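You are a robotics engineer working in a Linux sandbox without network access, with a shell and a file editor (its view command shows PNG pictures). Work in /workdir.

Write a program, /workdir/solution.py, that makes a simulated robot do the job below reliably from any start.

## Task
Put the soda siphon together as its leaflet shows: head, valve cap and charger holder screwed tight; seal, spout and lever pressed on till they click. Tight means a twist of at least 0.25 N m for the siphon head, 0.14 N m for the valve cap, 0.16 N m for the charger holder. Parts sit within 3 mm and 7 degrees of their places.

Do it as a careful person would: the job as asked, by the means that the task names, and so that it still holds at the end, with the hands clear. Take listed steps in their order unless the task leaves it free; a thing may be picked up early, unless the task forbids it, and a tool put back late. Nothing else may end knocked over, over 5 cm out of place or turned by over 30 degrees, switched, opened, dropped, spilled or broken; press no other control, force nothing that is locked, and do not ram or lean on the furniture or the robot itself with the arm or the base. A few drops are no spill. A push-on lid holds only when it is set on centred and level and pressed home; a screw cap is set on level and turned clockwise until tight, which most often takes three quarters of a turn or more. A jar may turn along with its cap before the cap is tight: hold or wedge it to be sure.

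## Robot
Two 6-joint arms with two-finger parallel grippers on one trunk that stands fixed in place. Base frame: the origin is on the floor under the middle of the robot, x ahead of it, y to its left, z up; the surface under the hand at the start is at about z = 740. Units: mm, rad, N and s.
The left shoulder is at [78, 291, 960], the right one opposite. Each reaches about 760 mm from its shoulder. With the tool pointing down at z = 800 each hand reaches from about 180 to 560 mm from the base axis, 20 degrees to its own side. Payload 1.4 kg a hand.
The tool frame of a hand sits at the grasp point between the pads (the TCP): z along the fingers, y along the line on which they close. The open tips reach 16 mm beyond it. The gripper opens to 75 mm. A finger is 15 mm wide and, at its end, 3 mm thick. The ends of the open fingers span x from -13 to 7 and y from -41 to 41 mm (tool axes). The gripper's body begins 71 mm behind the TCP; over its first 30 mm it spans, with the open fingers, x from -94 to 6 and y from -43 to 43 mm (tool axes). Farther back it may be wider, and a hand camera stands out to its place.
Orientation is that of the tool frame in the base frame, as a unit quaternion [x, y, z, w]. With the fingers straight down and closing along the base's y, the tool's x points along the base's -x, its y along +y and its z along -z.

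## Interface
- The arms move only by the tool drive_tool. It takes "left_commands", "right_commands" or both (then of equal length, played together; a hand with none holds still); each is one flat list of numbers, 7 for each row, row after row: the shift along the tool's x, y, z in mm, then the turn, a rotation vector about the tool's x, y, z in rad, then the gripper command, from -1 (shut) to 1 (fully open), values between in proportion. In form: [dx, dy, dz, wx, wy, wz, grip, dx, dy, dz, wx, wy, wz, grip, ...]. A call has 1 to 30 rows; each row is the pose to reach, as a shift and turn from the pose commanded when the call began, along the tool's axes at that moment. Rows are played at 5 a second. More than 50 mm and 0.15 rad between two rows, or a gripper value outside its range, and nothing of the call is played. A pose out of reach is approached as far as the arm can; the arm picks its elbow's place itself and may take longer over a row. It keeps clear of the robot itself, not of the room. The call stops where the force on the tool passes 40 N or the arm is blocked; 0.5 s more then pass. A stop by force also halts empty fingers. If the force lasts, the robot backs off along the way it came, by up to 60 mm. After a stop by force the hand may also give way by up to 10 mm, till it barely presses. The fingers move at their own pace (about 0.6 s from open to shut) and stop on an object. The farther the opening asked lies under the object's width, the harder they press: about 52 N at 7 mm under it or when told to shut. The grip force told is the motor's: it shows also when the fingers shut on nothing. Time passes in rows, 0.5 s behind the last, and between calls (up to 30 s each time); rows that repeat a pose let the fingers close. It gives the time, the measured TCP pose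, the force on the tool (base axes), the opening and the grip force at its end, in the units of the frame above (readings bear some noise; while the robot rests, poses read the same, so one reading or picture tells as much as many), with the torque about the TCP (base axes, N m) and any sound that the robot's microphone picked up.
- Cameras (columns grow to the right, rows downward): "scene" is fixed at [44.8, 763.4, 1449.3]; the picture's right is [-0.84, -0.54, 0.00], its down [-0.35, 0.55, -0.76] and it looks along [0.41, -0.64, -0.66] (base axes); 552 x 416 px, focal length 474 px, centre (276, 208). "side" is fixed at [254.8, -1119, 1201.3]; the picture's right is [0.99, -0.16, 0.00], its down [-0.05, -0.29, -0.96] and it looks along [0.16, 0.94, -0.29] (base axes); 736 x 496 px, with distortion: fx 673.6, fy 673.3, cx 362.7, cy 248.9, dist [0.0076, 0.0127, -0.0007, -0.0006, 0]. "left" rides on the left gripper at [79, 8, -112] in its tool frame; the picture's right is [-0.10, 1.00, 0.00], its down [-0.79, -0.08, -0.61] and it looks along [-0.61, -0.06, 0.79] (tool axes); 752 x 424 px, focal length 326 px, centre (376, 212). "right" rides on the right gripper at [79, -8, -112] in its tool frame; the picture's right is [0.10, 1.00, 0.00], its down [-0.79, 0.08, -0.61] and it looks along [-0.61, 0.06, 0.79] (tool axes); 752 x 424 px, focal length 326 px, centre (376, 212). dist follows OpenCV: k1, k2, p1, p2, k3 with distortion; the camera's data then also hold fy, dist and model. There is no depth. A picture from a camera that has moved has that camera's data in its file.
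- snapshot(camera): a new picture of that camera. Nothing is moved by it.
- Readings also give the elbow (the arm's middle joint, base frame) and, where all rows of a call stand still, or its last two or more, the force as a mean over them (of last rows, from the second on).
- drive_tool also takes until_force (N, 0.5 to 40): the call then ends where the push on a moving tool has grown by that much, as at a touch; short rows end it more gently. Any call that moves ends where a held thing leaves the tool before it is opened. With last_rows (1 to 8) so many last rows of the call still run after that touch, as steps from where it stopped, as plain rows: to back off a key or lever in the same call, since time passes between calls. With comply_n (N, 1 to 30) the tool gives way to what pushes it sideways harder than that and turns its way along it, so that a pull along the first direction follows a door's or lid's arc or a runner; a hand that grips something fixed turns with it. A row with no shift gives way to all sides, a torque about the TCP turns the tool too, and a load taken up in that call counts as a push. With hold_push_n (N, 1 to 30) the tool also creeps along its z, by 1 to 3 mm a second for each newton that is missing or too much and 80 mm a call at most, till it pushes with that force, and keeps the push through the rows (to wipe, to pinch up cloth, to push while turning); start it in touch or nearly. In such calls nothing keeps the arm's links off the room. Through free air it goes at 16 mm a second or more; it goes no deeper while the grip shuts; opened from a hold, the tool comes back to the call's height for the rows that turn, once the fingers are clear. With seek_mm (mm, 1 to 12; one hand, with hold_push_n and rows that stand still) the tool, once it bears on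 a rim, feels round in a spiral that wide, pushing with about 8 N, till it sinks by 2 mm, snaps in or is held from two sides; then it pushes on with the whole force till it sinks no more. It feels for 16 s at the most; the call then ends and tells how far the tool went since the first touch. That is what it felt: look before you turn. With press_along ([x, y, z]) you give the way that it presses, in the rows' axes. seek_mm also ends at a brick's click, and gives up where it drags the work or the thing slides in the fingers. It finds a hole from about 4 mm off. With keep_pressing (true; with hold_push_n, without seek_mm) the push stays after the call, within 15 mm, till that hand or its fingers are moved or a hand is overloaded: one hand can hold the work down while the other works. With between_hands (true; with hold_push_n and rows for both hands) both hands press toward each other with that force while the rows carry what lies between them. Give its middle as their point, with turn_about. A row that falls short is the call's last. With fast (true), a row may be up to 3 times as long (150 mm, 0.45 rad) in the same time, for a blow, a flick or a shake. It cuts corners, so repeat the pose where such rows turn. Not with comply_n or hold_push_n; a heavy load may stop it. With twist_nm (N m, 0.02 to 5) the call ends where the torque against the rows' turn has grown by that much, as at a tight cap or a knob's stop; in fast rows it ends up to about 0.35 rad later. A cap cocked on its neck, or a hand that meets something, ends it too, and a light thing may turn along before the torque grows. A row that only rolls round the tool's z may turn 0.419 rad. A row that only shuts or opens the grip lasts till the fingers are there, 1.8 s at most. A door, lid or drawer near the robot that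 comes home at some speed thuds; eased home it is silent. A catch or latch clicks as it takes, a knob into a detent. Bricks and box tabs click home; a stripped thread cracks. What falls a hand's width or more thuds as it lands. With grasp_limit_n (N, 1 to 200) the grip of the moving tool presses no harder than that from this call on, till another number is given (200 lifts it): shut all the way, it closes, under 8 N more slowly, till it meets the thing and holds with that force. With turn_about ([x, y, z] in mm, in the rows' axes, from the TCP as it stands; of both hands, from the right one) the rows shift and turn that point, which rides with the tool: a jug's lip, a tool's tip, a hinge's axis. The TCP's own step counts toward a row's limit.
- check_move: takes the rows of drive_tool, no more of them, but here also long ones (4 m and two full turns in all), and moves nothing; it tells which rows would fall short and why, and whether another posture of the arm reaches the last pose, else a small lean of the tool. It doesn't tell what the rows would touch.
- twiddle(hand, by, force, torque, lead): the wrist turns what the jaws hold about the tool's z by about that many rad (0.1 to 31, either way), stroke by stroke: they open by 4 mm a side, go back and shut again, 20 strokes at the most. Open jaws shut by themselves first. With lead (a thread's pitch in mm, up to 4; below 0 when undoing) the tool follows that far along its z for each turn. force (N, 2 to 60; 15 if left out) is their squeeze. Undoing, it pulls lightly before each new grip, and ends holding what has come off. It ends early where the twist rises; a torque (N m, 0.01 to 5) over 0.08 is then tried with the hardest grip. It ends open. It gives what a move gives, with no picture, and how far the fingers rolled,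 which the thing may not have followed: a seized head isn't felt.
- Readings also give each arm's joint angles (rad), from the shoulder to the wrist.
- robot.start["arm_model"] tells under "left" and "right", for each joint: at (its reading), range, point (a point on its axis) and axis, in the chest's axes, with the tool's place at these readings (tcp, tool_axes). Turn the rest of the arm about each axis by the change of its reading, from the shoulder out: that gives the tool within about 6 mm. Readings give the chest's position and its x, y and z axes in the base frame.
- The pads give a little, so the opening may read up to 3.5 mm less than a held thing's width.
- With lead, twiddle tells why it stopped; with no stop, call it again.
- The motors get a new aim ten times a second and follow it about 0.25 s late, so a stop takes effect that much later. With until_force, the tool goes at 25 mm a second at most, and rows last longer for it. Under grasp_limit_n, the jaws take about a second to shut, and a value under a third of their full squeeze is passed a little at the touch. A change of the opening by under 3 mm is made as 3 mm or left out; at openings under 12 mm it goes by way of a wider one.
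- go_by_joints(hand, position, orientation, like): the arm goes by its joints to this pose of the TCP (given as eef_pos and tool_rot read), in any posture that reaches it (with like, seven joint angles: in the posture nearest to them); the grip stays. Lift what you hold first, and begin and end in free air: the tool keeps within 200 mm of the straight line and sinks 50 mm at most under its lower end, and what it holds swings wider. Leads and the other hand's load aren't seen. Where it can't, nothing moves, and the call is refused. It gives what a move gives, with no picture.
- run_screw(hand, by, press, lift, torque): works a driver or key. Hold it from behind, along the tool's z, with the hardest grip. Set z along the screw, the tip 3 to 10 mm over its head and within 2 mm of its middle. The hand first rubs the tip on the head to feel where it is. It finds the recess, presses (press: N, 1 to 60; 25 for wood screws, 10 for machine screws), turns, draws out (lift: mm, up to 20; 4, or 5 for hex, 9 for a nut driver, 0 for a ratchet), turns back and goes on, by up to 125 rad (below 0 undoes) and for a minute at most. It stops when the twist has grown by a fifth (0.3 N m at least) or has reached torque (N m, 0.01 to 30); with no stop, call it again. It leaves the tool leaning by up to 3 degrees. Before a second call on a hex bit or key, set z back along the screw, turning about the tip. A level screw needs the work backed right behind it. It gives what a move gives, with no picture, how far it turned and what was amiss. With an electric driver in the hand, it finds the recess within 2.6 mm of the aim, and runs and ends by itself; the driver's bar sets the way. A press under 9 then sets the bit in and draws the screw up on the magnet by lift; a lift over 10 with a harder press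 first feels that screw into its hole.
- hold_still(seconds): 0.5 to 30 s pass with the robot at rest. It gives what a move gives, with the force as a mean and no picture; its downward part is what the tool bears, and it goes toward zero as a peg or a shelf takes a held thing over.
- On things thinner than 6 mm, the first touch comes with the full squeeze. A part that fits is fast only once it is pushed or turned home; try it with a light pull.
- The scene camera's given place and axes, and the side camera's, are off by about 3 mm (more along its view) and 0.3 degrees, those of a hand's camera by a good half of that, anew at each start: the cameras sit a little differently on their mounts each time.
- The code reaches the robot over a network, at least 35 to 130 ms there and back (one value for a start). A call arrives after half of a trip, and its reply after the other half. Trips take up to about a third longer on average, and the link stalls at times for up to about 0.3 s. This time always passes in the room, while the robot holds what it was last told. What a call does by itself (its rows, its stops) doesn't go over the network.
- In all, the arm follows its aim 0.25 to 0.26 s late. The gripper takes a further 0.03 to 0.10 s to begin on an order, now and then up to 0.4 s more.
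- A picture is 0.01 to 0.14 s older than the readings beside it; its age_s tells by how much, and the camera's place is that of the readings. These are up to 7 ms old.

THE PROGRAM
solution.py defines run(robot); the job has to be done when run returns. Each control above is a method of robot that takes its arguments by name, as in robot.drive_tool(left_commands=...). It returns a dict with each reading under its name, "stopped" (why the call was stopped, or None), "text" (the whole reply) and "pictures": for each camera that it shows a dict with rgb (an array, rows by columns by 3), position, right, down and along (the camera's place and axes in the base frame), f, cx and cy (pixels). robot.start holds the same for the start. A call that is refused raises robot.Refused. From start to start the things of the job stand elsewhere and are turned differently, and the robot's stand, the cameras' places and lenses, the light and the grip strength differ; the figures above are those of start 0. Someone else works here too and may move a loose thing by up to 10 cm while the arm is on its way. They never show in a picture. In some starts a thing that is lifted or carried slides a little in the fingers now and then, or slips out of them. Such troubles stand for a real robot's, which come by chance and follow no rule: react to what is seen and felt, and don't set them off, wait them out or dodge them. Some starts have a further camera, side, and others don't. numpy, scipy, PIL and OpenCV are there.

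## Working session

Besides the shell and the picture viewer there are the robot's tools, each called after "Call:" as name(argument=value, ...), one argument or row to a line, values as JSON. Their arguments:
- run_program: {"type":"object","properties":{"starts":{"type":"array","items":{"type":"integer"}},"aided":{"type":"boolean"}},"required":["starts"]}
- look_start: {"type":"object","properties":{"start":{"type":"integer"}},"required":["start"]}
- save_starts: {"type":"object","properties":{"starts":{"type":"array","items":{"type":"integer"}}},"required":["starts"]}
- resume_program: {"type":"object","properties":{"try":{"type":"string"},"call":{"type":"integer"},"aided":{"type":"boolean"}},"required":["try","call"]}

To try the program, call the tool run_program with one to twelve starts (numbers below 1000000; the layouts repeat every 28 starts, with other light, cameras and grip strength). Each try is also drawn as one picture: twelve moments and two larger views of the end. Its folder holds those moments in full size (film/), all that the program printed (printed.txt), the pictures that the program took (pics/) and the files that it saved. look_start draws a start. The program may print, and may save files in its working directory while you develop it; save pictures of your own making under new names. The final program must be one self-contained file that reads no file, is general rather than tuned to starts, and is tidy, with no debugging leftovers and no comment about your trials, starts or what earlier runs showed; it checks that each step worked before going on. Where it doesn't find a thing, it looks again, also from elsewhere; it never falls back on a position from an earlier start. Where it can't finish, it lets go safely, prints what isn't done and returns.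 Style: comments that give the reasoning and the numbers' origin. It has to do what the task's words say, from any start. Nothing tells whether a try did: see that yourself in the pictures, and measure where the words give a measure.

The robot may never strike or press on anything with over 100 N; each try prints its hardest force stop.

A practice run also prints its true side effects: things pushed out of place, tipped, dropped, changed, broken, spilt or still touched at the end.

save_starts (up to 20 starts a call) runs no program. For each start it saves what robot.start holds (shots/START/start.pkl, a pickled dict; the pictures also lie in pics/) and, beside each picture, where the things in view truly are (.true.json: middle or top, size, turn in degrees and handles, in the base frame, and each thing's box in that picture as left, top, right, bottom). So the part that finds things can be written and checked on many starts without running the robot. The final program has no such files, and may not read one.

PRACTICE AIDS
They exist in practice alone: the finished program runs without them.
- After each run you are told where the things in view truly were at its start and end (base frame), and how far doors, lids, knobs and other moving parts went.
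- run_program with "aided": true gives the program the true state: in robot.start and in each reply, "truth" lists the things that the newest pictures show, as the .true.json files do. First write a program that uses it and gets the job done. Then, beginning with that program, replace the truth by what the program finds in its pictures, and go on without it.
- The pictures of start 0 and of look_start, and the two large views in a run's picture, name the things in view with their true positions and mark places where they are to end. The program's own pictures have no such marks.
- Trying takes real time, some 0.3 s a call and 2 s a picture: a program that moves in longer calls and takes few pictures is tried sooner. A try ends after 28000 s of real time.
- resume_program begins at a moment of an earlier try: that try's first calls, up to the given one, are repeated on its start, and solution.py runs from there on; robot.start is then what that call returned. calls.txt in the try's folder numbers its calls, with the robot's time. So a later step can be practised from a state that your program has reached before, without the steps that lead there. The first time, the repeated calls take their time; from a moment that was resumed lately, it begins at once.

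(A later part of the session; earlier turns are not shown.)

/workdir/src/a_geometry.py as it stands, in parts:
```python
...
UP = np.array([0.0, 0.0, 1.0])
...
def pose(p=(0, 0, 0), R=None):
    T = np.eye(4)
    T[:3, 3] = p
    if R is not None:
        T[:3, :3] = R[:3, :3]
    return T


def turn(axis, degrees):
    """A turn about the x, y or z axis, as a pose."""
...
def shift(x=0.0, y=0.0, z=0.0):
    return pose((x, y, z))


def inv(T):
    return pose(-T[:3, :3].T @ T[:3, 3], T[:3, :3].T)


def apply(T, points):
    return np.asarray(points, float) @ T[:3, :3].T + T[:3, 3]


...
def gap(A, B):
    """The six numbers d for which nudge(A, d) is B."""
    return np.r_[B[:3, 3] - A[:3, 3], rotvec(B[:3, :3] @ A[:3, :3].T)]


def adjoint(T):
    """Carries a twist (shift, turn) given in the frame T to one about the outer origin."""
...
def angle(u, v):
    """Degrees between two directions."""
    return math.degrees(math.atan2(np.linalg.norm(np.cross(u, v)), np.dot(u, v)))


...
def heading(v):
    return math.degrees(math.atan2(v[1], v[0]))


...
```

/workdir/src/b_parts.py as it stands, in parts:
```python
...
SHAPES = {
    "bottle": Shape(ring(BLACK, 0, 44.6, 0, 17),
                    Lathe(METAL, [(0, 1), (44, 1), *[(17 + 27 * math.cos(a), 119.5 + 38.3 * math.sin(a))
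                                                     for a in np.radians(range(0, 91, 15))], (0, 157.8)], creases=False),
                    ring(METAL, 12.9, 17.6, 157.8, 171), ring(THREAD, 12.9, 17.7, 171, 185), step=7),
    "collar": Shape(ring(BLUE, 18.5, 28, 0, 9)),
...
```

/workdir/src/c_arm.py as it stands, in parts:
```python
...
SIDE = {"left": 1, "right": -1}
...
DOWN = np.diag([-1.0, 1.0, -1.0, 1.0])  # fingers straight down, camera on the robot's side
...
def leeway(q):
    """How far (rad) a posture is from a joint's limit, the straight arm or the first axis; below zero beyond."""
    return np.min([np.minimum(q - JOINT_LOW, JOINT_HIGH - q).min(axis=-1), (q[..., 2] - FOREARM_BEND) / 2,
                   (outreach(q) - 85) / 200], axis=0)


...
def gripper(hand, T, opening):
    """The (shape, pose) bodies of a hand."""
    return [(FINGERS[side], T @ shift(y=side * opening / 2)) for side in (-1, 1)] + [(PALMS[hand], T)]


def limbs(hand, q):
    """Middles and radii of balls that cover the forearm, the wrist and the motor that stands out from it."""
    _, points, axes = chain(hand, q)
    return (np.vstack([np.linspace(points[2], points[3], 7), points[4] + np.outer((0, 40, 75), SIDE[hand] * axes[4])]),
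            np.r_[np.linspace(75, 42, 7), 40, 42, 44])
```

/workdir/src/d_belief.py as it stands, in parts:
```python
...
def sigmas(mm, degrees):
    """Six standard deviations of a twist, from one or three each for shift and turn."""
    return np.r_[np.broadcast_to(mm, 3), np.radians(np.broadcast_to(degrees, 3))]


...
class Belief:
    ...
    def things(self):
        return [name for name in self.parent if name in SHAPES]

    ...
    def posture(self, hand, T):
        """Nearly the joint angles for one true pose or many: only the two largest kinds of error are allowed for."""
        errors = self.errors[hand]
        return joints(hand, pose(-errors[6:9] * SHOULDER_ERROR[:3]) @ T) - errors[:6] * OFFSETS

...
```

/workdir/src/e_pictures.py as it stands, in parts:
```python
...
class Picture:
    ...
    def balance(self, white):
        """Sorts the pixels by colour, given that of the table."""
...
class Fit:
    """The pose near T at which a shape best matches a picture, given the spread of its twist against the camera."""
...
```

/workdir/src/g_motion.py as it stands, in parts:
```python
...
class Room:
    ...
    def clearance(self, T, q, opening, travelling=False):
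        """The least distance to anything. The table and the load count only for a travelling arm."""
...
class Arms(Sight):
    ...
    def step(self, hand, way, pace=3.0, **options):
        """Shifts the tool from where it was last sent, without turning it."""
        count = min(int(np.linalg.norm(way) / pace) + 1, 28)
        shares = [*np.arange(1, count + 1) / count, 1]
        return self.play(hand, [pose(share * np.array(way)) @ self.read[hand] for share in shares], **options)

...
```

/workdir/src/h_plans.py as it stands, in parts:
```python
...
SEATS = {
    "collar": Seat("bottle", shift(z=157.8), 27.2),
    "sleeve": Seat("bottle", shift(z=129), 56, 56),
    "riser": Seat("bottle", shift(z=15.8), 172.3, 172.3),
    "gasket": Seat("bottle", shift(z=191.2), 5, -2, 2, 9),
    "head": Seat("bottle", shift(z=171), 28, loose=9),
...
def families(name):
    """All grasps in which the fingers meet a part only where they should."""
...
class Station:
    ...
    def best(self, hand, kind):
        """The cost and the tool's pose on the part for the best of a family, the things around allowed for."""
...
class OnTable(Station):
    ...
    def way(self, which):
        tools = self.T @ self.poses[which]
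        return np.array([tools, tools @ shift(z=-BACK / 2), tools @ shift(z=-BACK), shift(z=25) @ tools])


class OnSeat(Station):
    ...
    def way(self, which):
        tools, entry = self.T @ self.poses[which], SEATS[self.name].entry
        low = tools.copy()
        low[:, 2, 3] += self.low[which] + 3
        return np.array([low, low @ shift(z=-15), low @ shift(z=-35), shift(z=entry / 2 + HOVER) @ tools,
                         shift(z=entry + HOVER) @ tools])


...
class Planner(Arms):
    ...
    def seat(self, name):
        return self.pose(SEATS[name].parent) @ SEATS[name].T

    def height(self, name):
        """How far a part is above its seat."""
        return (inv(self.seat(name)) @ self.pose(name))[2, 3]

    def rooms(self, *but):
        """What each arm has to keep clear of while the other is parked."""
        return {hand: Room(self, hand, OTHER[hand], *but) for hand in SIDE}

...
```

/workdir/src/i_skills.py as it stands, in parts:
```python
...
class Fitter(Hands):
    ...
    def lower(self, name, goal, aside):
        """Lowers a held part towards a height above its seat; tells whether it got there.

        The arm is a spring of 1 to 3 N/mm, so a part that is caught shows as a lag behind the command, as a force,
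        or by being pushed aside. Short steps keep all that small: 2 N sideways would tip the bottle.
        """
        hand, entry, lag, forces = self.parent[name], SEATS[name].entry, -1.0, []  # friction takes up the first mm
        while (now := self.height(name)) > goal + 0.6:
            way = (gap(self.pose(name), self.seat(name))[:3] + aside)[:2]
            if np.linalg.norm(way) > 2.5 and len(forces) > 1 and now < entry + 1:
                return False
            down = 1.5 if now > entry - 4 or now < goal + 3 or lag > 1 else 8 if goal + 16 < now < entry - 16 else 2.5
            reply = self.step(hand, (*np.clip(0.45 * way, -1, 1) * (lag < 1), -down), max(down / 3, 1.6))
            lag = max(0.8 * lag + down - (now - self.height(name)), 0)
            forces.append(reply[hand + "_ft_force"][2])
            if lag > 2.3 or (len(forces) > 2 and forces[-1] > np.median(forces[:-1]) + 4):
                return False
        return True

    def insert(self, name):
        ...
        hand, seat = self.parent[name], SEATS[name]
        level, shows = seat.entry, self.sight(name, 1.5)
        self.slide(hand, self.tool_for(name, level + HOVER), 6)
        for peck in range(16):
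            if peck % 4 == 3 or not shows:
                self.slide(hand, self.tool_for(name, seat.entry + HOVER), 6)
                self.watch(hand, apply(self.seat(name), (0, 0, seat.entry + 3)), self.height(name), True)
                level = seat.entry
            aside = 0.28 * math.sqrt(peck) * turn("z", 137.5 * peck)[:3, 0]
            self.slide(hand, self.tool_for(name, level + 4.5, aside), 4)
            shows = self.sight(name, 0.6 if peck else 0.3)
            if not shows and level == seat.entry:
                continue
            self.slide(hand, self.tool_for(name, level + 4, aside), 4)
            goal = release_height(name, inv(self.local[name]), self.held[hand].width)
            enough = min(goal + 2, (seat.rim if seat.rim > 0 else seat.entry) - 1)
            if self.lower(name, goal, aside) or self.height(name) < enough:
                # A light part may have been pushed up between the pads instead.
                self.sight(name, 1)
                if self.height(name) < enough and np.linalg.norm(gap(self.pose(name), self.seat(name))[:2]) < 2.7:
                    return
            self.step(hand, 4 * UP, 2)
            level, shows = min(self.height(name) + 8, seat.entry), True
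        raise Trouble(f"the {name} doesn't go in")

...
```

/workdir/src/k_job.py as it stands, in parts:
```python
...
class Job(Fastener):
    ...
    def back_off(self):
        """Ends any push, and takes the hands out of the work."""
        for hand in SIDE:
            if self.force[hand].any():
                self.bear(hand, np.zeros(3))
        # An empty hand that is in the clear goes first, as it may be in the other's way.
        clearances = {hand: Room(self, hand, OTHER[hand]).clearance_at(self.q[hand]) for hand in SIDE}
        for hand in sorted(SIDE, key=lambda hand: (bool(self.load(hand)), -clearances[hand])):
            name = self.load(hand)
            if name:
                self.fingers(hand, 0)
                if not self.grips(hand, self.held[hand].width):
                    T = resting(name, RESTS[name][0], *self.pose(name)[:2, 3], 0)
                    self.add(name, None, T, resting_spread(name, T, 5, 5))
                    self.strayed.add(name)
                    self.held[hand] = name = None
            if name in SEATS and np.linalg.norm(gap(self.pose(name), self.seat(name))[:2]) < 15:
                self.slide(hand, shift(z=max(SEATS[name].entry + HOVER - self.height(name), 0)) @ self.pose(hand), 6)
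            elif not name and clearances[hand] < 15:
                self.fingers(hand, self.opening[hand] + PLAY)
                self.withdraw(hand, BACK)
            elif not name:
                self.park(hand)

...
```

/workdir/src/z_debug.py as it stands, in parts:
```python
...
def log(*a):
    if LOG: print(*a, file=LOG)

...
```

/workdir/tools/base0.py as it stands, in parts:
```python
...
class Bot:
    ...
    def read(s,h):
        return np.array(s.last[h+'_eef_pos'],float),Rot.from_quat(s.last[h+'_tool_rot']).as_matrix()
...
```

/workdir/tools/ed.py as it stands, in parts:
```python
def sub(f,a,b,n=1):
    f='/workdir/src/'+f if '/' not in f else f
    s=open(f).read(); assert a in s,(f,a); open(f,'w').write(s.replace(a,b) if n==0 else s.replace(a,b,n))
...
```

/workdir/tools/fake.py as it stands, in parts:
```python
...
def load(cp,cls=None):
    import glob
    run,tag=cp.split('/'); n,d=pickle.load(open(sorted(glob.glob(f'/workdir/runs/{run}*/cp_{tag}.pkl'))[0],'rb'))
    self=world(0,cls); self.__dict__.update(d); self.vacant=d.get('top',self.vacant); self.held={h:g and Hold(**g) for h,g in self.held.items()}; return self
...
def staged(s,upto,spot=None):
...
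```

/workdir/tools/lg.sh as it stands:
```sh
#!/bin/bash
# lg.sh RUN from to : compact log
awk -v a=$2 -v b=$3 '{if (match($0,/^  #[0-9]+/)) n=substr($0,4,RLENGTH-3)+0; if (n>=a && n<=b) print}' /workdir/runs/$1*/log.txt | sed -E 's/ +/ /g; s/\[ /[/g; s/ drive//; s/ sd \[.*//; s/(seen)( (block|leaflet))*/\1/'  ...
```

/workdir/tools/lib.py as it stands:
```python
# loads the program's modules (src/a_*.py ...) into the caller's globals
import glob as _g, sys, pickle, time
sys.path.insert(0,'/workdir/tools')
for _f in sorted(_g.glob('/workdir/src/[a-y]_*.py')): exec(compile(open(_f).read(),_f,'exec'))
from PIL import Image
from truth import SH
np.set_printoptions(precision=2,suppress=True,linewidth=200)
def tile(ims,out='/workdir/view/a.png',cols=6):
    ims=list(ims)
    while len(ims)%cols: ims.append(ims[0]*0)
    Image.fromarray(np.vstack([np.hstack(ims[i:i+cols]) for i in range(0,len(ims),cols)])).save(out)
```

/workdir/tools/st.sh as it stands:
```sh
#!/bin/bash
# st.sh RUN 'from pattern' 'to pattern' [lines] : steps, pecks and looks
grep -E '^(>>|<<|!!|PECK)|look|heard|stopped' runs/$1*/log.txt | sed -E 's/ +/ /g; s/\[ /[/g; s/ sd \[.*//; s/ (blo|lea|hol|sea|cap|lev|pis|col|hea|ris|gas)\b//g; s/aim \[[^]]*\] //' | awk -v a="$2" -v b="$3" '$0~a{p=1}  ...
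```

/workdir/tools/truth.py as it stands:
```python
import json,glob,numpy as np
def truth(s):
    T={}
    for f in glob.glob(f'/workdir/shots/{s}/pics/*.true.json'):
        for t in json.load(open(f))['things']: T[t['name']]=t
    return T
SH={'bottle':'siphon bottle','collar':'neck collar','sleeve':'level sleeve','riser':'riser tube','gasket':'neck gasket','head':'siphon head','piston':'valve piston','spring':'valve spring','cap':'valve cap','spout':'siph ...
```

```bash
cd /workdir; export OPENBLAS_NUM_THREADS=1; ls runs/048_start2943 | grep "cp_.*holder" | head -2; cat > /tmp/h.py <<'E'
exec(open('/workdir/tools/fake.py').read())
w=load('048_start2943/1388_mount_holder') if 0 else load('048_start2943/*_mount_holder')
name='holder'; print(w.pose('bottle')[:3,3], w.pose(name).round(2))
rooms,kinds=w.rooms(),families(name)
here=OnTable(w,rooms,name,w.pose(name),kinds,.45)
for r,h in enumerate(SIDE):
    for k,f in enumerate(kinds):
        if np.isfinite(here.rough[r,k]):
            i=here.starts[k]+here.costs[h][here.starts[k]:here.starts[k+1]].argmin(); cl=[]
            for T in here.way([i])[:,0]:
                q=w.posture(h,T); m,rad=limbs(h,q); cl.append((round(rooms[h].clearance(T,q,44),0),(rooms[h].tree.query(m)[0]-rad).min().round()))
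            print(h,k,'lean',round(angle(f.poses[0][:3,2],-UP)),here.rough[r,k].round(1),round(here.best(h,k)[0],1),cl)
E
python /tmp/h.py | sed 's/np.float64//g' | head -24
```

```text
cp_1382_mount_holder.pkl
cp_1392_mount_holder.pkl
[ 332.55 -216.98  740.13] [[  0.66   0.01   0.75 625.82]
 [  0.75  -0.01  -0.66 -66.95]
 [  0.     1.    -0.02 756.39]
 [  0.     0.     0.     1.  ]]
left 80 lean 150 3.9 inf [((0.0), (95.0)), ((8.0), (116.0)), ((9.0), (137.0)), ((5.0), (116.0))]
left 81 lean 150 3.2 inf [((0.0), (98.0)), ((8.0), (119.0)), ((9.0), (140.0)), ((6.0), (119.0))]
left 82 lean 150 2.8 inf [((0.0), (101.0)), ((8.0), (122.0)), ((10.0), (143.0)), ((11.0), (123.0))]
left 83 lean 160 1.5 inf [((0.0), (91.0)), ((0.0), (112.0)), ((0.0), (134.0)), ((0.0), (110.0))]
left 84 lean 160 1.4 inf [((0.0), (94.0)), ((0.0), (115.0)), ((0.0), (136.0)), ((0.0), (113.0))]
left 85 lean 160 1.3 inf [((0.0), (96.0)), ((0.0), (117.0)), ((0.0), (139.0)), ((0.0), (115.0))]
right 0 lean 120 3.7 inf [((-13.0), (-13.0)), ((-1.0), (-1.0)), ((9.0), (9.0)), ((-8.0), (-8.0))]
right 1 lean 120 3.7 inf [((-12.0), (-12.0)), ((-0.0), (-0.0)), ((11.0), (11.0)), ((-7.0), (-7.0))]
right 2 lean 110 4.0 inf [((-29.0), (-29.0)), ((-17.0), (-17.0)), ((-5.0), (-5.0)), ((-24.0), (-24.0))]
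right 3 lean 110 4.0 inf [((-27.0), (-27.0)), ((-15.0), (-15.0)), ((-3.0), (-3.0)), ((-22.0), (-22.0))]
right 4 lean 110 4.0 inf [((-26.0), (-26.0)), ((-14.0), (-14.0)), ((-1.0), (-1.0)), ((-20.0), (-20.0))]
right 5 lean 100 5.1 inf [((-42.0), (-42.0)), ((-37.0), (-37.0)), ((-25.0), (-25.0)), ((-30.0), (-30.0))]
right 6 lean 100 5.1 inf [((-40.0), (-40.0)), ((-36.0), (-36.0)), ((-23.0), (-23.0)), ((-30.0), (-30.0))]
right 7 lean 100 5.2 inf [((-38.0), (-38.0)), ((-35.0), (-35.0)), ((-21.0), (-21.0)), ((-29.0), (-29.0))]
right 65 lean 100 2.5 inf [((-36.0), (-36.0)), ((-27.0), (-27.0)), ((-11.0), (-11.0)), ((-31.0), (-31.0))]
right 66 lean 100 2.5 inf [((-34.0), (-34.0)), ((-25.0), (-25.0)), ((-8.0), (-8.0)), ((-30.0), (-30.0))]
right 67 lean 100 2.4 inf [((-33.0), (-33.0)), ((-23.0), (-23.0)), ((-6.0), (-6.0)), ((-29.0), (-29.0))]
right 68 lean 110 2.1 inf [((-49.0), (-49.0)), ((-37.0), (-37.0)), ((-16.0), (-16.0)), ((-42.0), (-42.0))]
right 69 lean 110 2.1 inf [((-49.0), (-49.0)), ((-34.0), (-34.0)), ((-14.0), (-14.0)), ((-40.0), (-40.0))]
right 70 lean 110 2.0 inf [((-48.0), (-48.0)), ((-32.0), (-32.0)), ((-11.0), (-11.0)), ((-39.0), (-39.0))]
```

```bash
cd /workdir; for r in runs/04[78]_*; do echo ${r:9} $(grep -E "^PECK riser|^!! (insert|release|press) .*riser" $r/log.txt | sed -E 's/PECK riser (T|F)[a-z]+ .*to \[ *[-0-9.]+ +[-0-9.]+ +([-0-9]+).*/\1\2/; s/!! [a-z]+ the riser /[/' | tr '\n' ' ' | cut -c1-250); done | awk 'NF>2'; tools/st.sh 048_start2944 'insert riser' 'mount gasket' 34 135 | grep -v ">> watch"
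```

```text
start2923 T12 T10 T9 T9 F8 T7
start2924 T9 T8
start2926 T16 T16
start2927 T14 T11 T11 T12
start2928 T6 T9
start2929 T14 T12 T13 F15
start2932 T13 T11 T8
start2942 F9 T4
start2943 F128 F132 F125 F73 F72 F75 F75 F133 F79 F82 F5 F113 T2 T1
start2944 F9 F8 F9 F8 F8 F9 F10 F9 F8 F9 F18 F9 F9 F10 F15 F172 [doesn't go in F151 F159 F152 F177 F174 F174 F174 F174 F11 F10 F9 F11 F8 F7 F7 F13 [doesn't go in T18
start2945 F84 T13 F13 T13 T13 F12 T12 F96 T13 T14 T13 T11
start2947 T6 T7
start2948 T11 F6 T6 F10 F10 F9 F9 F10 F11 F12 F12 F172 F151 [has turned in the fingers F171 F174 F174 F173 F172 F171 F171 F174 F181 [has turned in the fingers T14 T14 T14 T15 T14
start2949 F96 T9
>> insert riser
 #265 look r seen RISER BOTTLE | riser rel [0.8 -2.32 186.37 -0.47 0.61]
 #266 look l seen BOTTLE | riser rel [0.8 -2.37 186.37 -0.42 0.59]
 #269 look r seen RISER BOTTLE | riser rel [1.38 -0.72 176.01 -0.27 0.55]
 #270 look l seen RISER BOTTLE | riser rel [1.69 -0.94 175.5 -0.25 0.59]
PECK riser False from [0.39 0.74 174.77 0.03 0.17] to [2.36 0.92 9.32 -0.68 -0.81]
 #311 look r seen RISER | riser rel [8.18 0.38 9.34 -2.59 -0.69]
 #312 look l seen RISER BOTTLE | riser rel [6.57 0.65 8.57 -1.95 -0.85]
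 #315 look r seen RISER | MISSED | riser rel [7.23 -2.11 19.3 -2.51 0.88]
 #316 look l seen RISER BOTTLE | riser rel [7. -2.52 19.94 -2.51 1. ]
PECK riser False from [-0.78 0.89 22.38 0.12 -0.13] to [2.72 0.88 8.15 -0.51 -0.03]
 #326 look r seen RISER BOTTLE | riser rel [8.93 1.48 8.52 -2.53 0.13]
 #327 look l seen BOTTLE | riser rel [8.92 1.41 8.63 -2.54 0.15]
 #330 look r seen RISER | riser rel [12.34 -1.72 20.61 -3.7 0.53]
 #331 look l seen RISER BOTTLE | riser rel [3.63 -2.37 23.2 -0.87 0.82]
PECK riser False from [2.19 -1.72 23.23 -0.31 0.41] to [2.75 -0.61 9.39 -1.06 0.26]
 #342 look r seen RISER BOTTLE | riser rel [8.38 -3. 9.45 -2.85 0.88]
 #343 look l seen BOTTLE | riser rel [8.41 -3. 9.45 -2.87 0.88]
 #349 look r seen RISER | riser rel [5.06 -2.63 173.17 -2.15 1.04]
 #350 look l seen RISER BOTTLE | riser rel [-12.46 -1.73 173.08 4. 0.6 ]
PECK riser False from [-1.9 1.82 175.89 0.43 -0.03] to [2.99 1.07 8.33 -0.53 -0.33]
 #391 look r seen RISER | riser rel [2.43 -3.78 23.29 -1.24 0.88]
 #392 look l seen RISER BOTTLE | riser rel [-0. -1.66 23.53 -0.37 0.25]
PECK riser False from [0.56 -0.71 24.3 -0.38 0.15] to [1.95 0.15 8.88 -0.94 0.14]
 #400 look r seen RISER BOTTLE | riser rel [-5.12 4.68 10.07 1.34 -1.34]
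 #401 look l seen RISER BOTTLE | riser rel [-2.67 4.67 9.68 0.56 -1.36]
 #404 look r seen RISER | riser rel [-2.19 2.28 20.29 0.22 -0.43]
 #405 look l seen RISER BOTTLE | riser rel [-1.9 3.05 20.02 0.27 -0.7 ]
PECK riser False from [-0.33 0.83 22.42 0.22 -0.22] to [3.31 -0.56 9.69 -0.24 -0.06]
 #415 look r seen RISER | riser rel [14.29 -1.58 10.28 -4.07 0.63]
 #416 look l seen RISER BOTTLE | riser rel [-2.85 1.78 10.51 1.58 -0.49]
 #419 look r seen RISER | riser rel [-1.1 0.93 22.6 0.49 -0.21]
 #420 look l seen RISER BOTTLE | riser rel [1.16 0.64 22.15 -0.15 -0.17]
```

```bash
cd /workdir; export OPENBLAS_NUM_THREADS=1; tools/lg.sh 048_start2944 303 310 135;  tools/lg.sh 048_start2944 317 325 135; rm -f view/a.png; python tools/zm.py riser@165 110 048_start2944:311,312,315,316,342,343,400,401,415,416 -d
```

```text
 #303 572.5 r n5 [-6.21 0.76 4.99 0. 0. 0. -1. ] -> [371.6, -64.5, 969.9] F [-0.4, 0.1, 1.8] M [-0.07, -0.01, 0.01] w 29.2 15.9 
 #304 574.1 r n5 [-6.21 0.99 4.95 0. 0. 0. -1. ] -> [371.7, -64.7, 962.1] F [-0.8, -0.1, 1.7] M [-0.03, 0.0, -0.05] w 29.2 16.4 
 #305 575.3 r n3 [-2.03 0.4 1.42 0. 0. 0. -1. ] -> [371.0, -65.2, 959.5] F [-0.2, -1.4, 2.2] M [-0.03, -0.04, -0.02] w 29.2 16.0 
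 #306 576.5 r n3 [-1.93 0.02 1.61 0. 0. 0. -1. ] -> [371.3, -64.7, 957.7] F [-0.8, 0.0, 1.9] M [-0.08, 0.03, 0.01] w 29.2 17.0 
 #307 577.7 r n3 [-1.97 0.19 1.53 0. 0. 0. -1. ] -> [371.6, -65.2, 954.4] F [0.4, 0.5, 2.4] M [-0.06, -0.05, -0.03] w 29.2 16.2 
 #308 578.7 r n2 [-1.31 0.11 0.76 0. 0. 0. -1. ] -> [371.5, -64.6, 953.6] F [-0.1, -0.4, 0.6] M [-0.04, -0.01, 0.0] w 29.2 15.9 
 #309 579.6 r n2 [-1.2 0.16 0.89 0. 0. 0. -1. ] -> [371.9, -64.6, 953.0] F [-0.8, -0.6, 1.0] M [-0.03, -0.04, -0.03] w 29.2 16.5 
 #310 580.6 r n2 [-1.16 0.15 0.93 0. 0. 0. -1. ] -> [371.7, -64.2, 952.5] F [-0.2, -0.9, 3.7] M [-0.04, 0.0, 0.0] w 29.2 16.4 
PECK riser False aim [0. 0.] from [0.39 0.74 174.77 0.03 0.17] to [2.36 0.92 9.32 -0.68 -0.81]
 #317 589.0 r n8 [2.17 -0.64 -0.38 -0. -0.05 -0. -1. ] -> [372.5, -61.0, 967.2] F [-0.1, 3.2, -0.3] M [-0.01, -0.07, -0.04] w 29.2 16.4
 #318 590.1 r n3 [-1.57 0.38 1.95 0. 0. 0. -1. ] -> [372.1, -61.6, 965.5] F [-0.6, -0.2, 1.8] M [-0.03, -0.02, 0.01] w 29.2 16.0 
 #319 591.3 r n3 [-1.56 -0.08 2.01 0. 0. 0. -1. ] -> [372.0, -61.7, 963.3] F [0.3, 0.8, 0.7] M [-0.03, 0.02, -0.01] w 29.2 17.4 
 #320 592.5 r n3 [-1.45 -0.32 2.15 0. 0. 0. -1. ] -> [373.3, -61.6, 960.7] F [-0.3, 0.1, 2.1] M [-0.07, 0.01, -0.02] w 29.2 16.3 
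 #321 593.7 r n3 [-1.92 0.09 1.6 0. 0. 0. -1. ] -> [373.3, -61.6, 958.0] F [-0.9, -0.6, 1.6] M [-0.01, 0.02, -0.01] w 29.2 16.1 
 #322 594.9 r n3 [-1.93 0.12 1.59 0. 0. 0. -1. ] -> [373.4, -61.6, 954.9] F [-0.7, -1.7, 0.5] M [-0.01, -0.01, 0.02] w 29.2 16.9 
 #323 595.9 r n2 [-1.24 -0.01 0.87 0. 0. 0. -1. ] -> [372.9, -60.7, 954.0] F [-1.1, -0.8, 1.1] M [0.01, -0.01, 0.03] w 29.2 16.5 
 #324 596.8 r n2 [-1.01 0.28 1.1 0. 0. 0. -1. ] -> [373.6, -60.5, 953.8] F [0.1, 2.5, 1.9] M [0.02, 0.01, 0.0] w 29.2 16.8 
 #325 597.8 r n2 [-1.1 0.11 1.01 0. 0. 0. -1. ] -> [373.8, -60.7, 952.9] F [-1.3, 0.0, 4.7] M [-0.03, 0.1, 0.02] w 29.2 16.2 
PECK riser False aim [-0.21 0.19] from [-0.78 0.89 22.38 0.12 -0.13] to [2.72 0.88 8.15 -0.51 -0.03]
```

View /workdir/view/a.png

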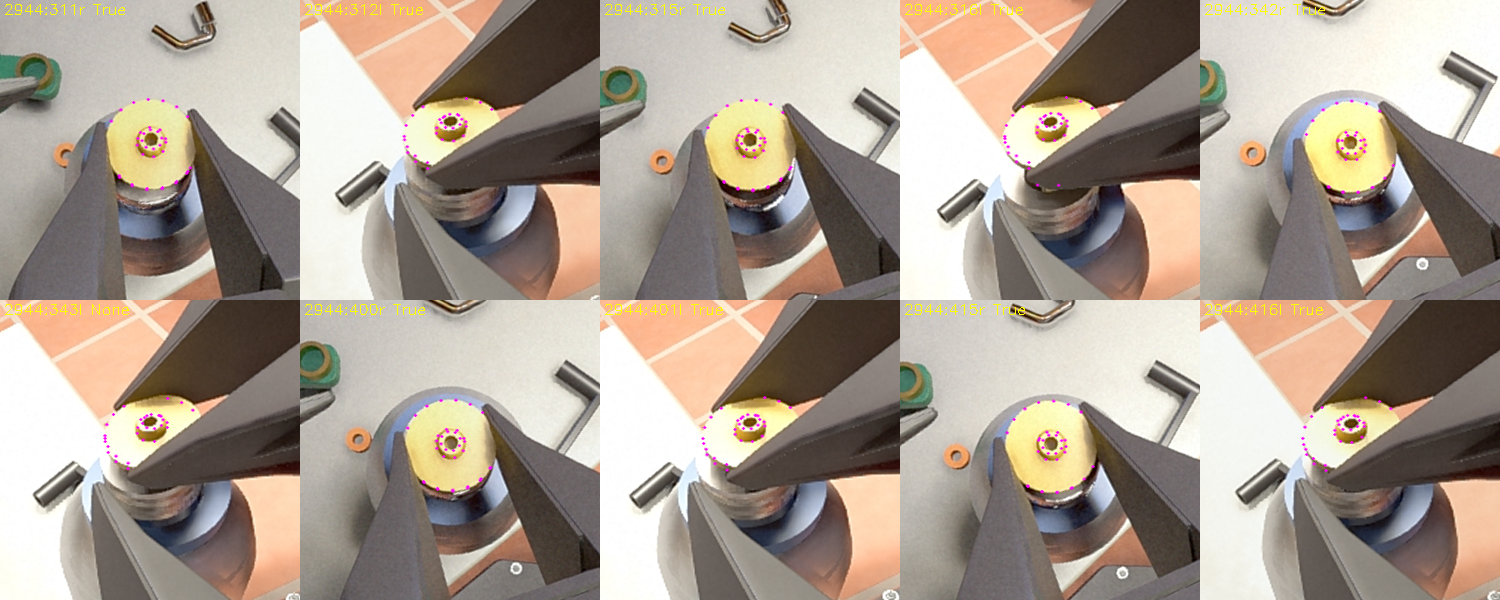

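```bash
cd /workdir; export OPENBLAS_NUM_THREADS=1; cat tools/ed.py; cat > /tmp/e1.py <<'E'
exec(open('/workdir/tools/ed.py').read())
sub('h_plans.py','''    def rooms(self, *but):''','''    def astray(self, name):
        """The way sideways that would centre a part on its seat. One that goes into a bore counts at its mouth."""
        level = max(SEATS[name].rim - self.height(name), 0)
        return (apply(self.seat(name), (0, 0, level + self.height(name))) - apply(self.pose(name), (0, 0, level)))[:2]

    def rooms(self, *but):''')
sub('i_skills.py','''            way = (gap(self.pose(name), self.seat(name))[:3] + aside)[:2]
''','''            way = self.astray(name) + aside[:2]
''')
sub('i_skills.py','''            reply = self.step(hand, (*np.clip(0.45 * way, -1, 1) * (lag < 1), -down), max(down / 3, 1.6))
''','''            if entry + 1 < now < entry + 3.5 and np.linalg.norm(way) > 0.7 and len(forces) < 5:
                down = 0.5  # it waits above the rim till it is centred
            reply = self.step(hand, (*np.clip(0.7 * way, -1.2, 1.2) * (lag < 1), -down), max(down / 3, 1.6))
''')
sub('i_skills.py','aside = 0.28 * math.sqrt(peck)','aside = 0.17 * math.sqrt(peck)')
sub('i_skills.py','''            enough = min(goal + 2, (seat.rim if seat.rim > 0 else seat.entry) - 1)
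''','''            # A part that is deep in a bore may as well drop the last bit.
            enough = min(goal + max(seat.rim / 14, 2), (seat.rim if seat.rim > 0 else seat.entry) - 1)
''')
sub('i_skills.py','''np.linalg.norm(gap(self.pose(name), self.seat(name))[:2]) < 2.7:''','''np.linalg.norm(self.astray(name)) < 2.7:''')
sub('k_job.py','''np.linalg.norm(gap(self.pose(name), self.seat(name))[:2]) < 15:''','''np.linalg.norm(self.astray(name)) < 15:''')
E
python /tmp/e1.py; cat > /tmp/h.py <<'E'
exec(open('/workdir/tools/fake.py').read())
for s,name in ((23,'charger'),(1,'collar')):
    w=staged(s,name); print(s,{m:w.pose(m)[:2,3].round() for m in w.things() if np.linalg.norm(w.pose(m)[:2,3]-w.pose(name)[:2,3])<260}, w.pose('bottle')[:2,3], 'block' in w.parent and heading(w.pose('block')[:3,0]))
    rooms,kinds=w.rooms(),families(name)
    here=OnTable(w,rooms,name,w.pose(name),kinds,.45)
    out=[]
    for r,h in enumerate(SIDE):
        for i in np.flatnonzero(np.isfinite(here.costs[h])):
            cl=[rooms[h].clearance(T,w.posture(h,T),32) for T in here.way([i])[:,0]]; T=here.T@here.poses[i]
            out.append((min(cl),h,np.round(cl),round(angle(T[:3,2],-UP)),round(heading(T[:3,2])),here.costs[h][i].round(1),T[:3,3].round()))
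    print(len(out)); [print(o[1:]) for o in sorted(out,key=lambda o:-o[0])[:8]]
E
python /tmp/h.py | sed 's/np.float64//g; s/array//g'
```

```text
def sub(f,a,b,n=1):
    f='/workdir/src/'+f if '/' not in f else f
    s=open(f).read(); assert a in s,(f,a); open(f,'w').write(s.replace(a,b) if n==0 else s.replace(a,b,n))
def between(f,a,b,new):
    "replaces from the start of a up to (not including) b"
    f='/workdir/src/'+f if '/' not in f else f
    s=open(f).read(); i=s.index(a); j=s.index(b,i+1) if b else len(s); open(f,'w').write(s[:i]+new+s[j:])
23 {'charger': ([770., 176.]), 'block': ([626., 190.])} [290.  10.] -90.0
110
('left', ([0., 0., 0., 0.]), 80, -47, (2.6), ([762., 185., 789.]))
('left', ([0., 0., 0., 0.]), 80, -47, (2.5), ([762., 185., 796.]))
('left', ([ 0., -0.,  0.,  0.]), 80, -47, (2.8), ([763., 183., 789.]))
('left', ([ 0., -1.,  0.,  0.]), 80, -47, (2.7), ([763., 183., 796.]))
('left', ([ 0., -3.,  0.,  0.]), 80, -47, (3.2), ([765., 181., 788.]))
('left', ([ 0., -3.,  0.,  0.]), 80, -47, (3.0), ([765., 181., 795.]))
('left', ([-3., -3.,  9., 11.]), 60, -27, (2.5), ([761., 181., 800.]))
('left', ([-4., -0., 14., 10.]), 60, -7, (1.5), ([760., 177., 800.]))
1 {'collar': ([742.,  85.]), 'spring': ([607., -40.])} [300. -20.] False
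59
('left', ([0., 0., 0., 0.]), 80, -52, (2.3), ([735.,  95., 749.]))
('left', ([0., 0., 0., 0.]), 80, -42, (1.7), ([733.,  93., 749.]))
('left', ([0., 0., 0., 0.]), 80, -32, (1.7), ([732.,  91., 749.]))
('left', ([0., 0., 0., 0.]), 80, -22, (1.7), ([731.,  90., 749.]))
('left', ([0., 0., 0., 0.]), 80, -12, (1.7), ([730.,  88., 749.]))
('left', ([0., 0., 0., 0.]), 80, -2, (1.7), ([730.,  85., 749.]))
('left', ([0., 0., 0., 0.]), 80, 8, (1.7), ([730.,  83., 749.]))
('left', ([0., 0., 0., 0.]), 80, 18, (2.5), ([730.,  81., 749.]))
```

```bash
cd /workdir; export OPENBLAS_NUM_THREADS=1; cat > /tmp/h.py <<'E'
exec(open('/workdir/tools/fake.py').read())
w=staged(23,'charger'); name='charger'; room=w.rooms()['left']; P=w.pose(name); out=[]
for z in (53,56,58):
  for lean in np.arange(50,72,2.5):
    for depth in (9,6,3.5):
      best=None
      for yaw in range(-60,50,5):
        T=pose(P[:3,3]+z*UP)@turn('z',yaw)@turn('y',-lean)@DOWN@shift(-1,0,depth-16)
        W=[T,T@shift(z=-22),T@shift(z=-45),shift(z=25)@T]; lw=min(leeway(w.posture('left',X)) for X in W)
        if lw>0:
            cl=[room.clearance(X,w.posture('left',X),32) for X in W]
            if best is None or min(cl)>best[0]: best=(min(cl).round(1),z,lean,depth,yaw,lw.round(2),np.round(cl))
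      if best: out.append(best)
for o in sorted(out,key=lambda o:-o[0])[:14]: print(o)
w=staged(1,'collar'); name='collar'; room=w.rooms()['left']; P=w.pose(name); out=[]
for a in range(0,360,10):
  for flip in (0,180):
    for lean in range(30,70,5):
      for z in (6,9):
        T=P@turn('z',a)@shift(23.25,0,z)@turn('z',90+flip)@turn('y',-lean)@DOWN@shift(-1,0,6-16)
        W=[T,T@shift(z=-22),T@shift(z=-45),shift(z=25)@T]; lw=min(leeway(w.posture('left',X)) for X in W)
        if lw>-.05: out.append((lw.round(2),lean,z,round(heading(T[:3,2])),T[:3,3].round(),np.round([room.clearance(X,w.posture('left',X),20) for X in W])))
for o in sorted([o for o in out if o[-1].min()>0],key=lambda o:-o[0])[:8]: print(o)
E
python /tmp/h.py | sed 's/np.float64//g; s/array//g'
```

```text
((-1.3), 58, (57.5), 3.5, 0, (0.04), ([-1., 11., 14., 14.]))
((-2.5), 58, (57.5), 6, -15, (0.04), ([-3.,  8., 14., 14.]))
((-2.5), 58, (60.0), 9, 5, (0.04), ([-3.,  1., 14., 13.]))
((-2.7), 56, (57.5), 3.5, 0, (0.05), ([-3.,  9., 14., 14.]))
((-2.7), 56, (60.0), 9, -25, (0.04), ([-3., -2.,  9., 11.]))
((-2.8), 56, (60.0), 3.5, 0, (0.18), ([-3.,  2., 14., 14.]))
((-3.1), 58, (62.5), 3.5, -5, (0.26), ([-3., -2., 12.,  8.]))
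((-3.3), 53, (60.0), 3.5, -15, (0.2), ([-3., -1., 13., 10.]))
((-3.3), 56, (60.0), 6, -15, (0.18), ([-3., -1., 14., 12.]))
((-3.5), 58, (60.0), 6, 5, (0.1), ([-4.,  3., 14., 14.]))
((-3.6), 56, (65.0), 9, -15, (0.28), ([-4., -3., -1., -2.]))
((-3.7), 53, (60.0), 6, -5, (0.18), ([-4., -2., 13.,  9.]))
((-3.7), 56, (57.5), 6, -15, (0.05), ([-4.,  6., 14., 14.]))
((-3.7), 56, (62.5), 9, 0, (0.21), ([-4., -4.,  7.,  4.]))
```

```bash
cd /workdir; export OPENBLAS_NUM_THREADS=1; sed -n '/^class Outline/,$p' src/e_pictures.py
```

```text
class Outline:
    """The edges of a body that a picture should show, with the body's colour to either side of each."""

    def __init__(self, picture, shape, T, others):
        pixel = max(np.linalg.norm(apply(T, shape.middle) - picture.eye), 60) / picture.focus
        points, tangents = shape.edges(T, picture.eye, 2.5 * pixel)
        world = apply(T, points)
        uv = picture.project(world)
        ahead = picture.project(world + 0.1 * tangents @ T[:3, :3].T) - uv
        normals = unit(ahead[:, ::-1] * (-1, 1) + 1e-12)
        keep = picture.inside(uv) & (np.linalg.norm(ahead, axis=1) > 0.02 / pixel)
        points, uv, normals, far = points[keep], uv[keep], normals[keep], np.linalg.norm(world[keep] - picture.eye, axis=1)
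        rays = picture.rays(np.vstack([uv, uv - 1.5 * normals, uv + 1.5 * normals, uv - 4 * normals, uv + 4 * normals]))
        depth, colour = (a.reshape(3, -1) for a in shape.cast(T, picture.eye, rays[:3 * len(uv)]))
        behind, _ = cast(others, picture.eye, rays)
        behind = behind.reshape(5, -1)
        own = depth[0] > far - 0.3
        # Where two solids meet flush there is no edge, and the gripper's creases aren't modelled.
        with np.errstate(invalid="ignore"):
            flush = (colour[1] == colour[2]) & ((np.abs(depth[1] + depth[2] - 2 * far) < 0.4 * pixel) | (colour[1] == ROBOT))
        own &= ~flush & (colour[1:].max(axis=0) > 0)
        keep = own & (behind.min(axis=0) > far - 1.5)
        if (colour == WHITE).any():  # white on a burnt-out table has no edge to show
            keep &= sum(sample(picture.smooth, (uv + k * normals)[None])[0].max(axis=1) < 247 for k in (-2, 2)) > 0
        self.shown = keep.sum() / max(own.sum(), 1) * len(uv) / max(len(world), 1)
        self.points, self.uv, self.normals = points[keep], uv[keep], normals[keep]
        self.sides = (colour[1:] * (depth[1:] < behind[1:3])).T[keep]
        self.outward = (self.sides[:, 0] > 0) * 1.0 - (self.sides[:, 1] > 0)
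        self.weight = np.where(self.sides[:, 0] == self.sides[:, 1], 0.5, 1.0)

    def __len__(self):
        return len(self.points)


def agreement(picture, outline, uv, reach):
    """Edge and colour agreement (each up to 1) of an outline at these pixels, for all shifts within reach."""
    def summed(image, at, weights):
        at = np.round(at).astype(int)
        low, span = at.min(axis=0), 2 * reach + 1
        patch = cv2.warpAffine(image, np.c_[np.eye(2), reach - low], tuple((np.ptp(at, axis=0) + span).tolist()),
                               flags=cv2.INTER_NEAREST).astype(np.float32)
        u, v = (at - low).T
        windows = np.lib.stride_tricks.sliding_window_view(patch, (span, span), axis=(0, 1))[v, u]
        return np.tensordot(weights.astype(np.float32), windows, weights.ndim)

    (nu, nv), share = outline.normals.T, outline.weight / outline.weight.sum()
    edges = summed(picture.directions, uv, np.c_[nu * nu - nv * nv, 2 * nu * nv] * share[:, None])
    colours = np.zeros_like(edges)
    beside = uv[:, None] + outline.normals[:, None] * np.array([-1.5, 1.5])[:, None]
    for colour in set(outline.sides.ravel()) & set(picture.colours):
        within = outline.sides == colour
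        without = ~within & within[:, ::-1]
        weights = (within - without * within.sum() / max(without.sum(), 1)) / np.count_nonzero(outline.sides)
        colours += summed(picture.colours[colour], (beside + without[..., None] * (beside - uv[:, None]))[within | without],
                          weights[within | without])
    return edges, colours


class Fit:
    """The pose near T at which a shape best matches a picture, given the spread of its twist against the camera."""

    def __init__(self, picture, shape, T, spread, others):
        self.picture, self.shape, self.start, self.others = picture, shape, T, others
        values, vectors = np.linalg.eigh(spread)
        self.root = vectors * np.sqrt(np.maximum(values, 1e-12))
        self.T, self.off, self.edges, self.colour = T, np.zeros(6), 0.0, 0.0
        self.tinted = all(solid.colour in COLOURS for solid in shape.solids)
        self.outline = Outline(picture, shape, T, others)
        if len(self.outline) >= 8:
            self.search()
            self.refine()

    def at(self, off):
        """The pose for an offset told in sigmas."""
        return moved(self.start, self.root @ off)

    def search(self):
        """Tries all likely shifts in the picture, for a few of the likely turns and sizes."""
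        motion = self.picture.motion(self.start, self.outline.points) @ self.root
        slide = motion.mean(axis=0)
        _, sizes, ways = np.linalg.svd(slide)
        reach = int(min(3 * sizes[0] + 1, 70))
        _, bends, modes = np.linalg.svd((motion @ ways[2:].T).reshape(-1, 4) / math.sqrt(len(motion)), full_matrices=False)
        counts = np.minimum((bends[:2] * 1.2).astype(int), (6, 2))
        to_off = slide.T @ np.linalg.inv(slide @ slide.T + 0.1 * np.eye(2))
        offs = np.dstack(np.mgrid[-reach:reach + 1, -reach:reach + 1][::-1]) @ to_off.T
        best = -np.inf
        for steps in np.ndindex(*(2 * counts + 1)):
            bend = (steps - counts) / (counts + 0.5) * 2.7 @ modes[:2] @ ways[2:]
            uv = self.picture.project(apply(self.at(bend), self.outline.points))
            score = sum(agreement(self.picture, self.outline, uv, reach)) - 0.012 * ((offs + bend) ** 2).sum(axis=2)
            if score.max() > best:
                best, self.off = score.max(), bend + offs[np.unravel_index(score.argmax(), score.shape)]

    def refine(self):
        """Robust least squares on the edges nearby. Leaves the measurement as information and pull."""
        picture, nuisance = self.picture, np.zeros(4)
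        for step, reach in enumerate((3.5, 3, 2.5, 2, 1.5, 1.5)):
            self.T = self.at(self.off)
            if step in (0, 3):
                self.outline = outline = Outline(picture, self.shape, self.T, self.others)
                if len(outline) < 8:
                    return
            # Blur and light widen an outline by some 0.25 px and shift it by some 0.1 px, all its points alike.
            # The shape's size is known only to 0.6 mm, so it tells little about the distance.
            grown = ((outline.uv - outline.uv.mean(axis=0)) * outline.normals).sum(axis=1) / self.shape.radius
            extra = np.c_[0.25 * outline.outward, 0.1 * outline.normals, 0.6 * grown]
            uv = picture.project(apply(self.T, outline.points)) + outline.normals * (extra @ nuisance)[:, None]
            way, found = picture.find_edges(uv, outline.normals, reach)
            # Neighbouring points err alike, so an outline counts as 40 points of 0.3 px at the most.
            weight = outline.weight * found / (1 + (2.5 * way / reach) ** 2) ** 2 * min(1, 40 / len(uv)) / 0.3 ** 2
            J = np.c_[(picture.motion(self.T, outline.points) * outline.normals[..., None]).sum(axis=1), extra]
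            A = J.T @ (J * weight[:, None])
            b = J.T @ (weight * way) + A @ np.r_[self.root @ self.off, nuisance]
            out = A[:6, 6:] @ np.linalg.inv(A[6:, 6:] + np.eye(4))
            self.information, self.pull = A[:6, :6] - out @ A[6:, :6], b[:6] - out @ b[6:]
            self.off = np.linalg.solve(self.root.T @ self.information @ self.root + np.eye(6), self.root.T @ self.pull)
            nuisance = np.linalg.solve(A[6:, 6:] + np.eye(4), b[6:] - A[6:, :6] @ self.root @ self.off)
        self.T = self.at(self.off)
        self.edges = np.average(found * (np.abs(way) < 0.9), weights=outline.weight)
        self.colour = float(agreement(picture, outline, uv, 0)[1][0, 0])

    def apart(self):
        """The share of bare table just outside the outline."""
        outline = self.outline
        around = (outline.uv + 4 * outline.normals * outline.outward[:, None])[outline.outward != 0]
        around = around[np.isinf(self.shape.cast(self.T, self.picture.eye, self.picture.rays(around))[0])]
        u, v = np.clip(around, 0, self.picture.size - 1).astype(int).T
        return self.picture.bare[v, u].sum() / max(len(u), 1)
```

```bash
cd /workdir; export OPENBLAS_NUM_THREADS=1; cat > /tmp/piv.py <<'E'
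exec(open('/workdir/tools/fake.py').read())
import glob,re
def view(d,n,name):
    hand,T,things,hands,seen,T0,before,white=pickle.load(open(f'{d}/o{n:04d}.pkl','rb'))
    p=Picture(dict(rgb=np.array(Image.open(f'{d}/r{n:04d}.png').convert('RGB')),f=326.2,cx=376,cy=212),T); p.balance(white)
    others=[(SHAPES[m],things[m]) for m in things if m!=name]+[b for h in SIDE for b in gripper(h,*hands[h])]
    return p,things,hands,others
if __name__=='__main__' and len(sys.argv)>1:
 name=sys.argv[1]
 for d in sorted(glob.glob('/workdir/runs/04[78]*')):
    L=open(d+'/log.txt').read().split('\n')
    for i,l in enumerate(L):
        if not l.startswith('PECK '+name) or 'look' not in L[i+1]: continue
        ns=[int(L[i+k].split()[0][1:]) for k in (1,2)]; V=[view(d,n,name) for n in ns]; h=V[0][0] and pickle.load(open(f'{d}/o{ns[0]:04d}.pkl','rb'))[0]
        j=max(k for k in range(i) if 'look' in L[k]); _,th,hs,_=view(d,int(L[j].split()[0][1:]),name); loc=inv(hs[h][0])@th[name]
        sc=[]
        for deg in (-30,-20,-10,0,10,20,30):
            s=0
            for p,things,hands,others in V:
                F=hands[h][0]@shift(2,0,13); T=F@turn('y',deg)@inv(F)@hands[h][0]@loc; A=adjoint(inv(T)@F)
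                f=Fit(p,SHAPES[name],T,A@np.diag(sigmas((1.2,.5,1.2),(1,3,1))**2)@A.T,others); s+=(f.edges-.55)*len(f.outline)
            sc.append(round(s))
        nxt=next(x for x in L[i+1:] if x.startswith(('PECK','!!','<< sits')))
        print(d[-4:],ns[0],sc,nxt[:45])
E
python /tmp/piv.py seal
```

```text
2923 1127 [-7, -17, 24, 30, 3, 2, -5] << sits True False
2924 1025 [-8, -2, 7, 23, 23, 1, -11] << sits True False
2925 1015 [9, 20, 24, 19, 11, 15, 4] << sits True False
2929 984 [-5, -1, 3, 29, 7, 4, 7] << sits True False
2932 833 [-23, 4, 12, 4, -1, -1, 4] PECK seal False aim [-0.21  0.19] from [-1.26
2932 855 [-13, -10, 29, 30, 32, 7, 2] << sits True False
2933 985 [0, -1, 11, 30, -12, -5, -4] << sits True False
2934 922 [-3, -7, 35, 32, 33, 8, -11] << sits True False
2940 995 [2, -6, 7, 21, 11, 13, -1] !! insert the seal has turned in the fingers
2940 1056 [-4, -2, 0, 4, 30, 26, -9] << sits True False
2942 920 [-4, 14, 38, 51, 36, 15, 8] << sits True False
2943 1301 [-3, 3, 8, 0, 30, 4, 9] << sits True False
2944 2060 [-15, -7, 14, 32, 10, 0, 4] << sits True False
2945 1245 [18, 26, 26, 6, -3, 8, -7] << sits False False
2947 941 [-5, 8, 30, 30, 27, 1, -8] << sits True False
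2948 1315 [2, 3, -3, 26, 9, 10, 0] << sits True False
2949 1037 [-8, 3, 12, -5, 21, 17, 17] !! insert the seal has turned in the fingers
2949 1091 [-9, 1, 9, 10, -1, -3, -10] << sits False False
2949 1157 [0, -4, 12, 12, 11, 9, -4] << sits True False
2950 973 [0, -5, 2, 16, 0, 10, 7] << sits True False
```

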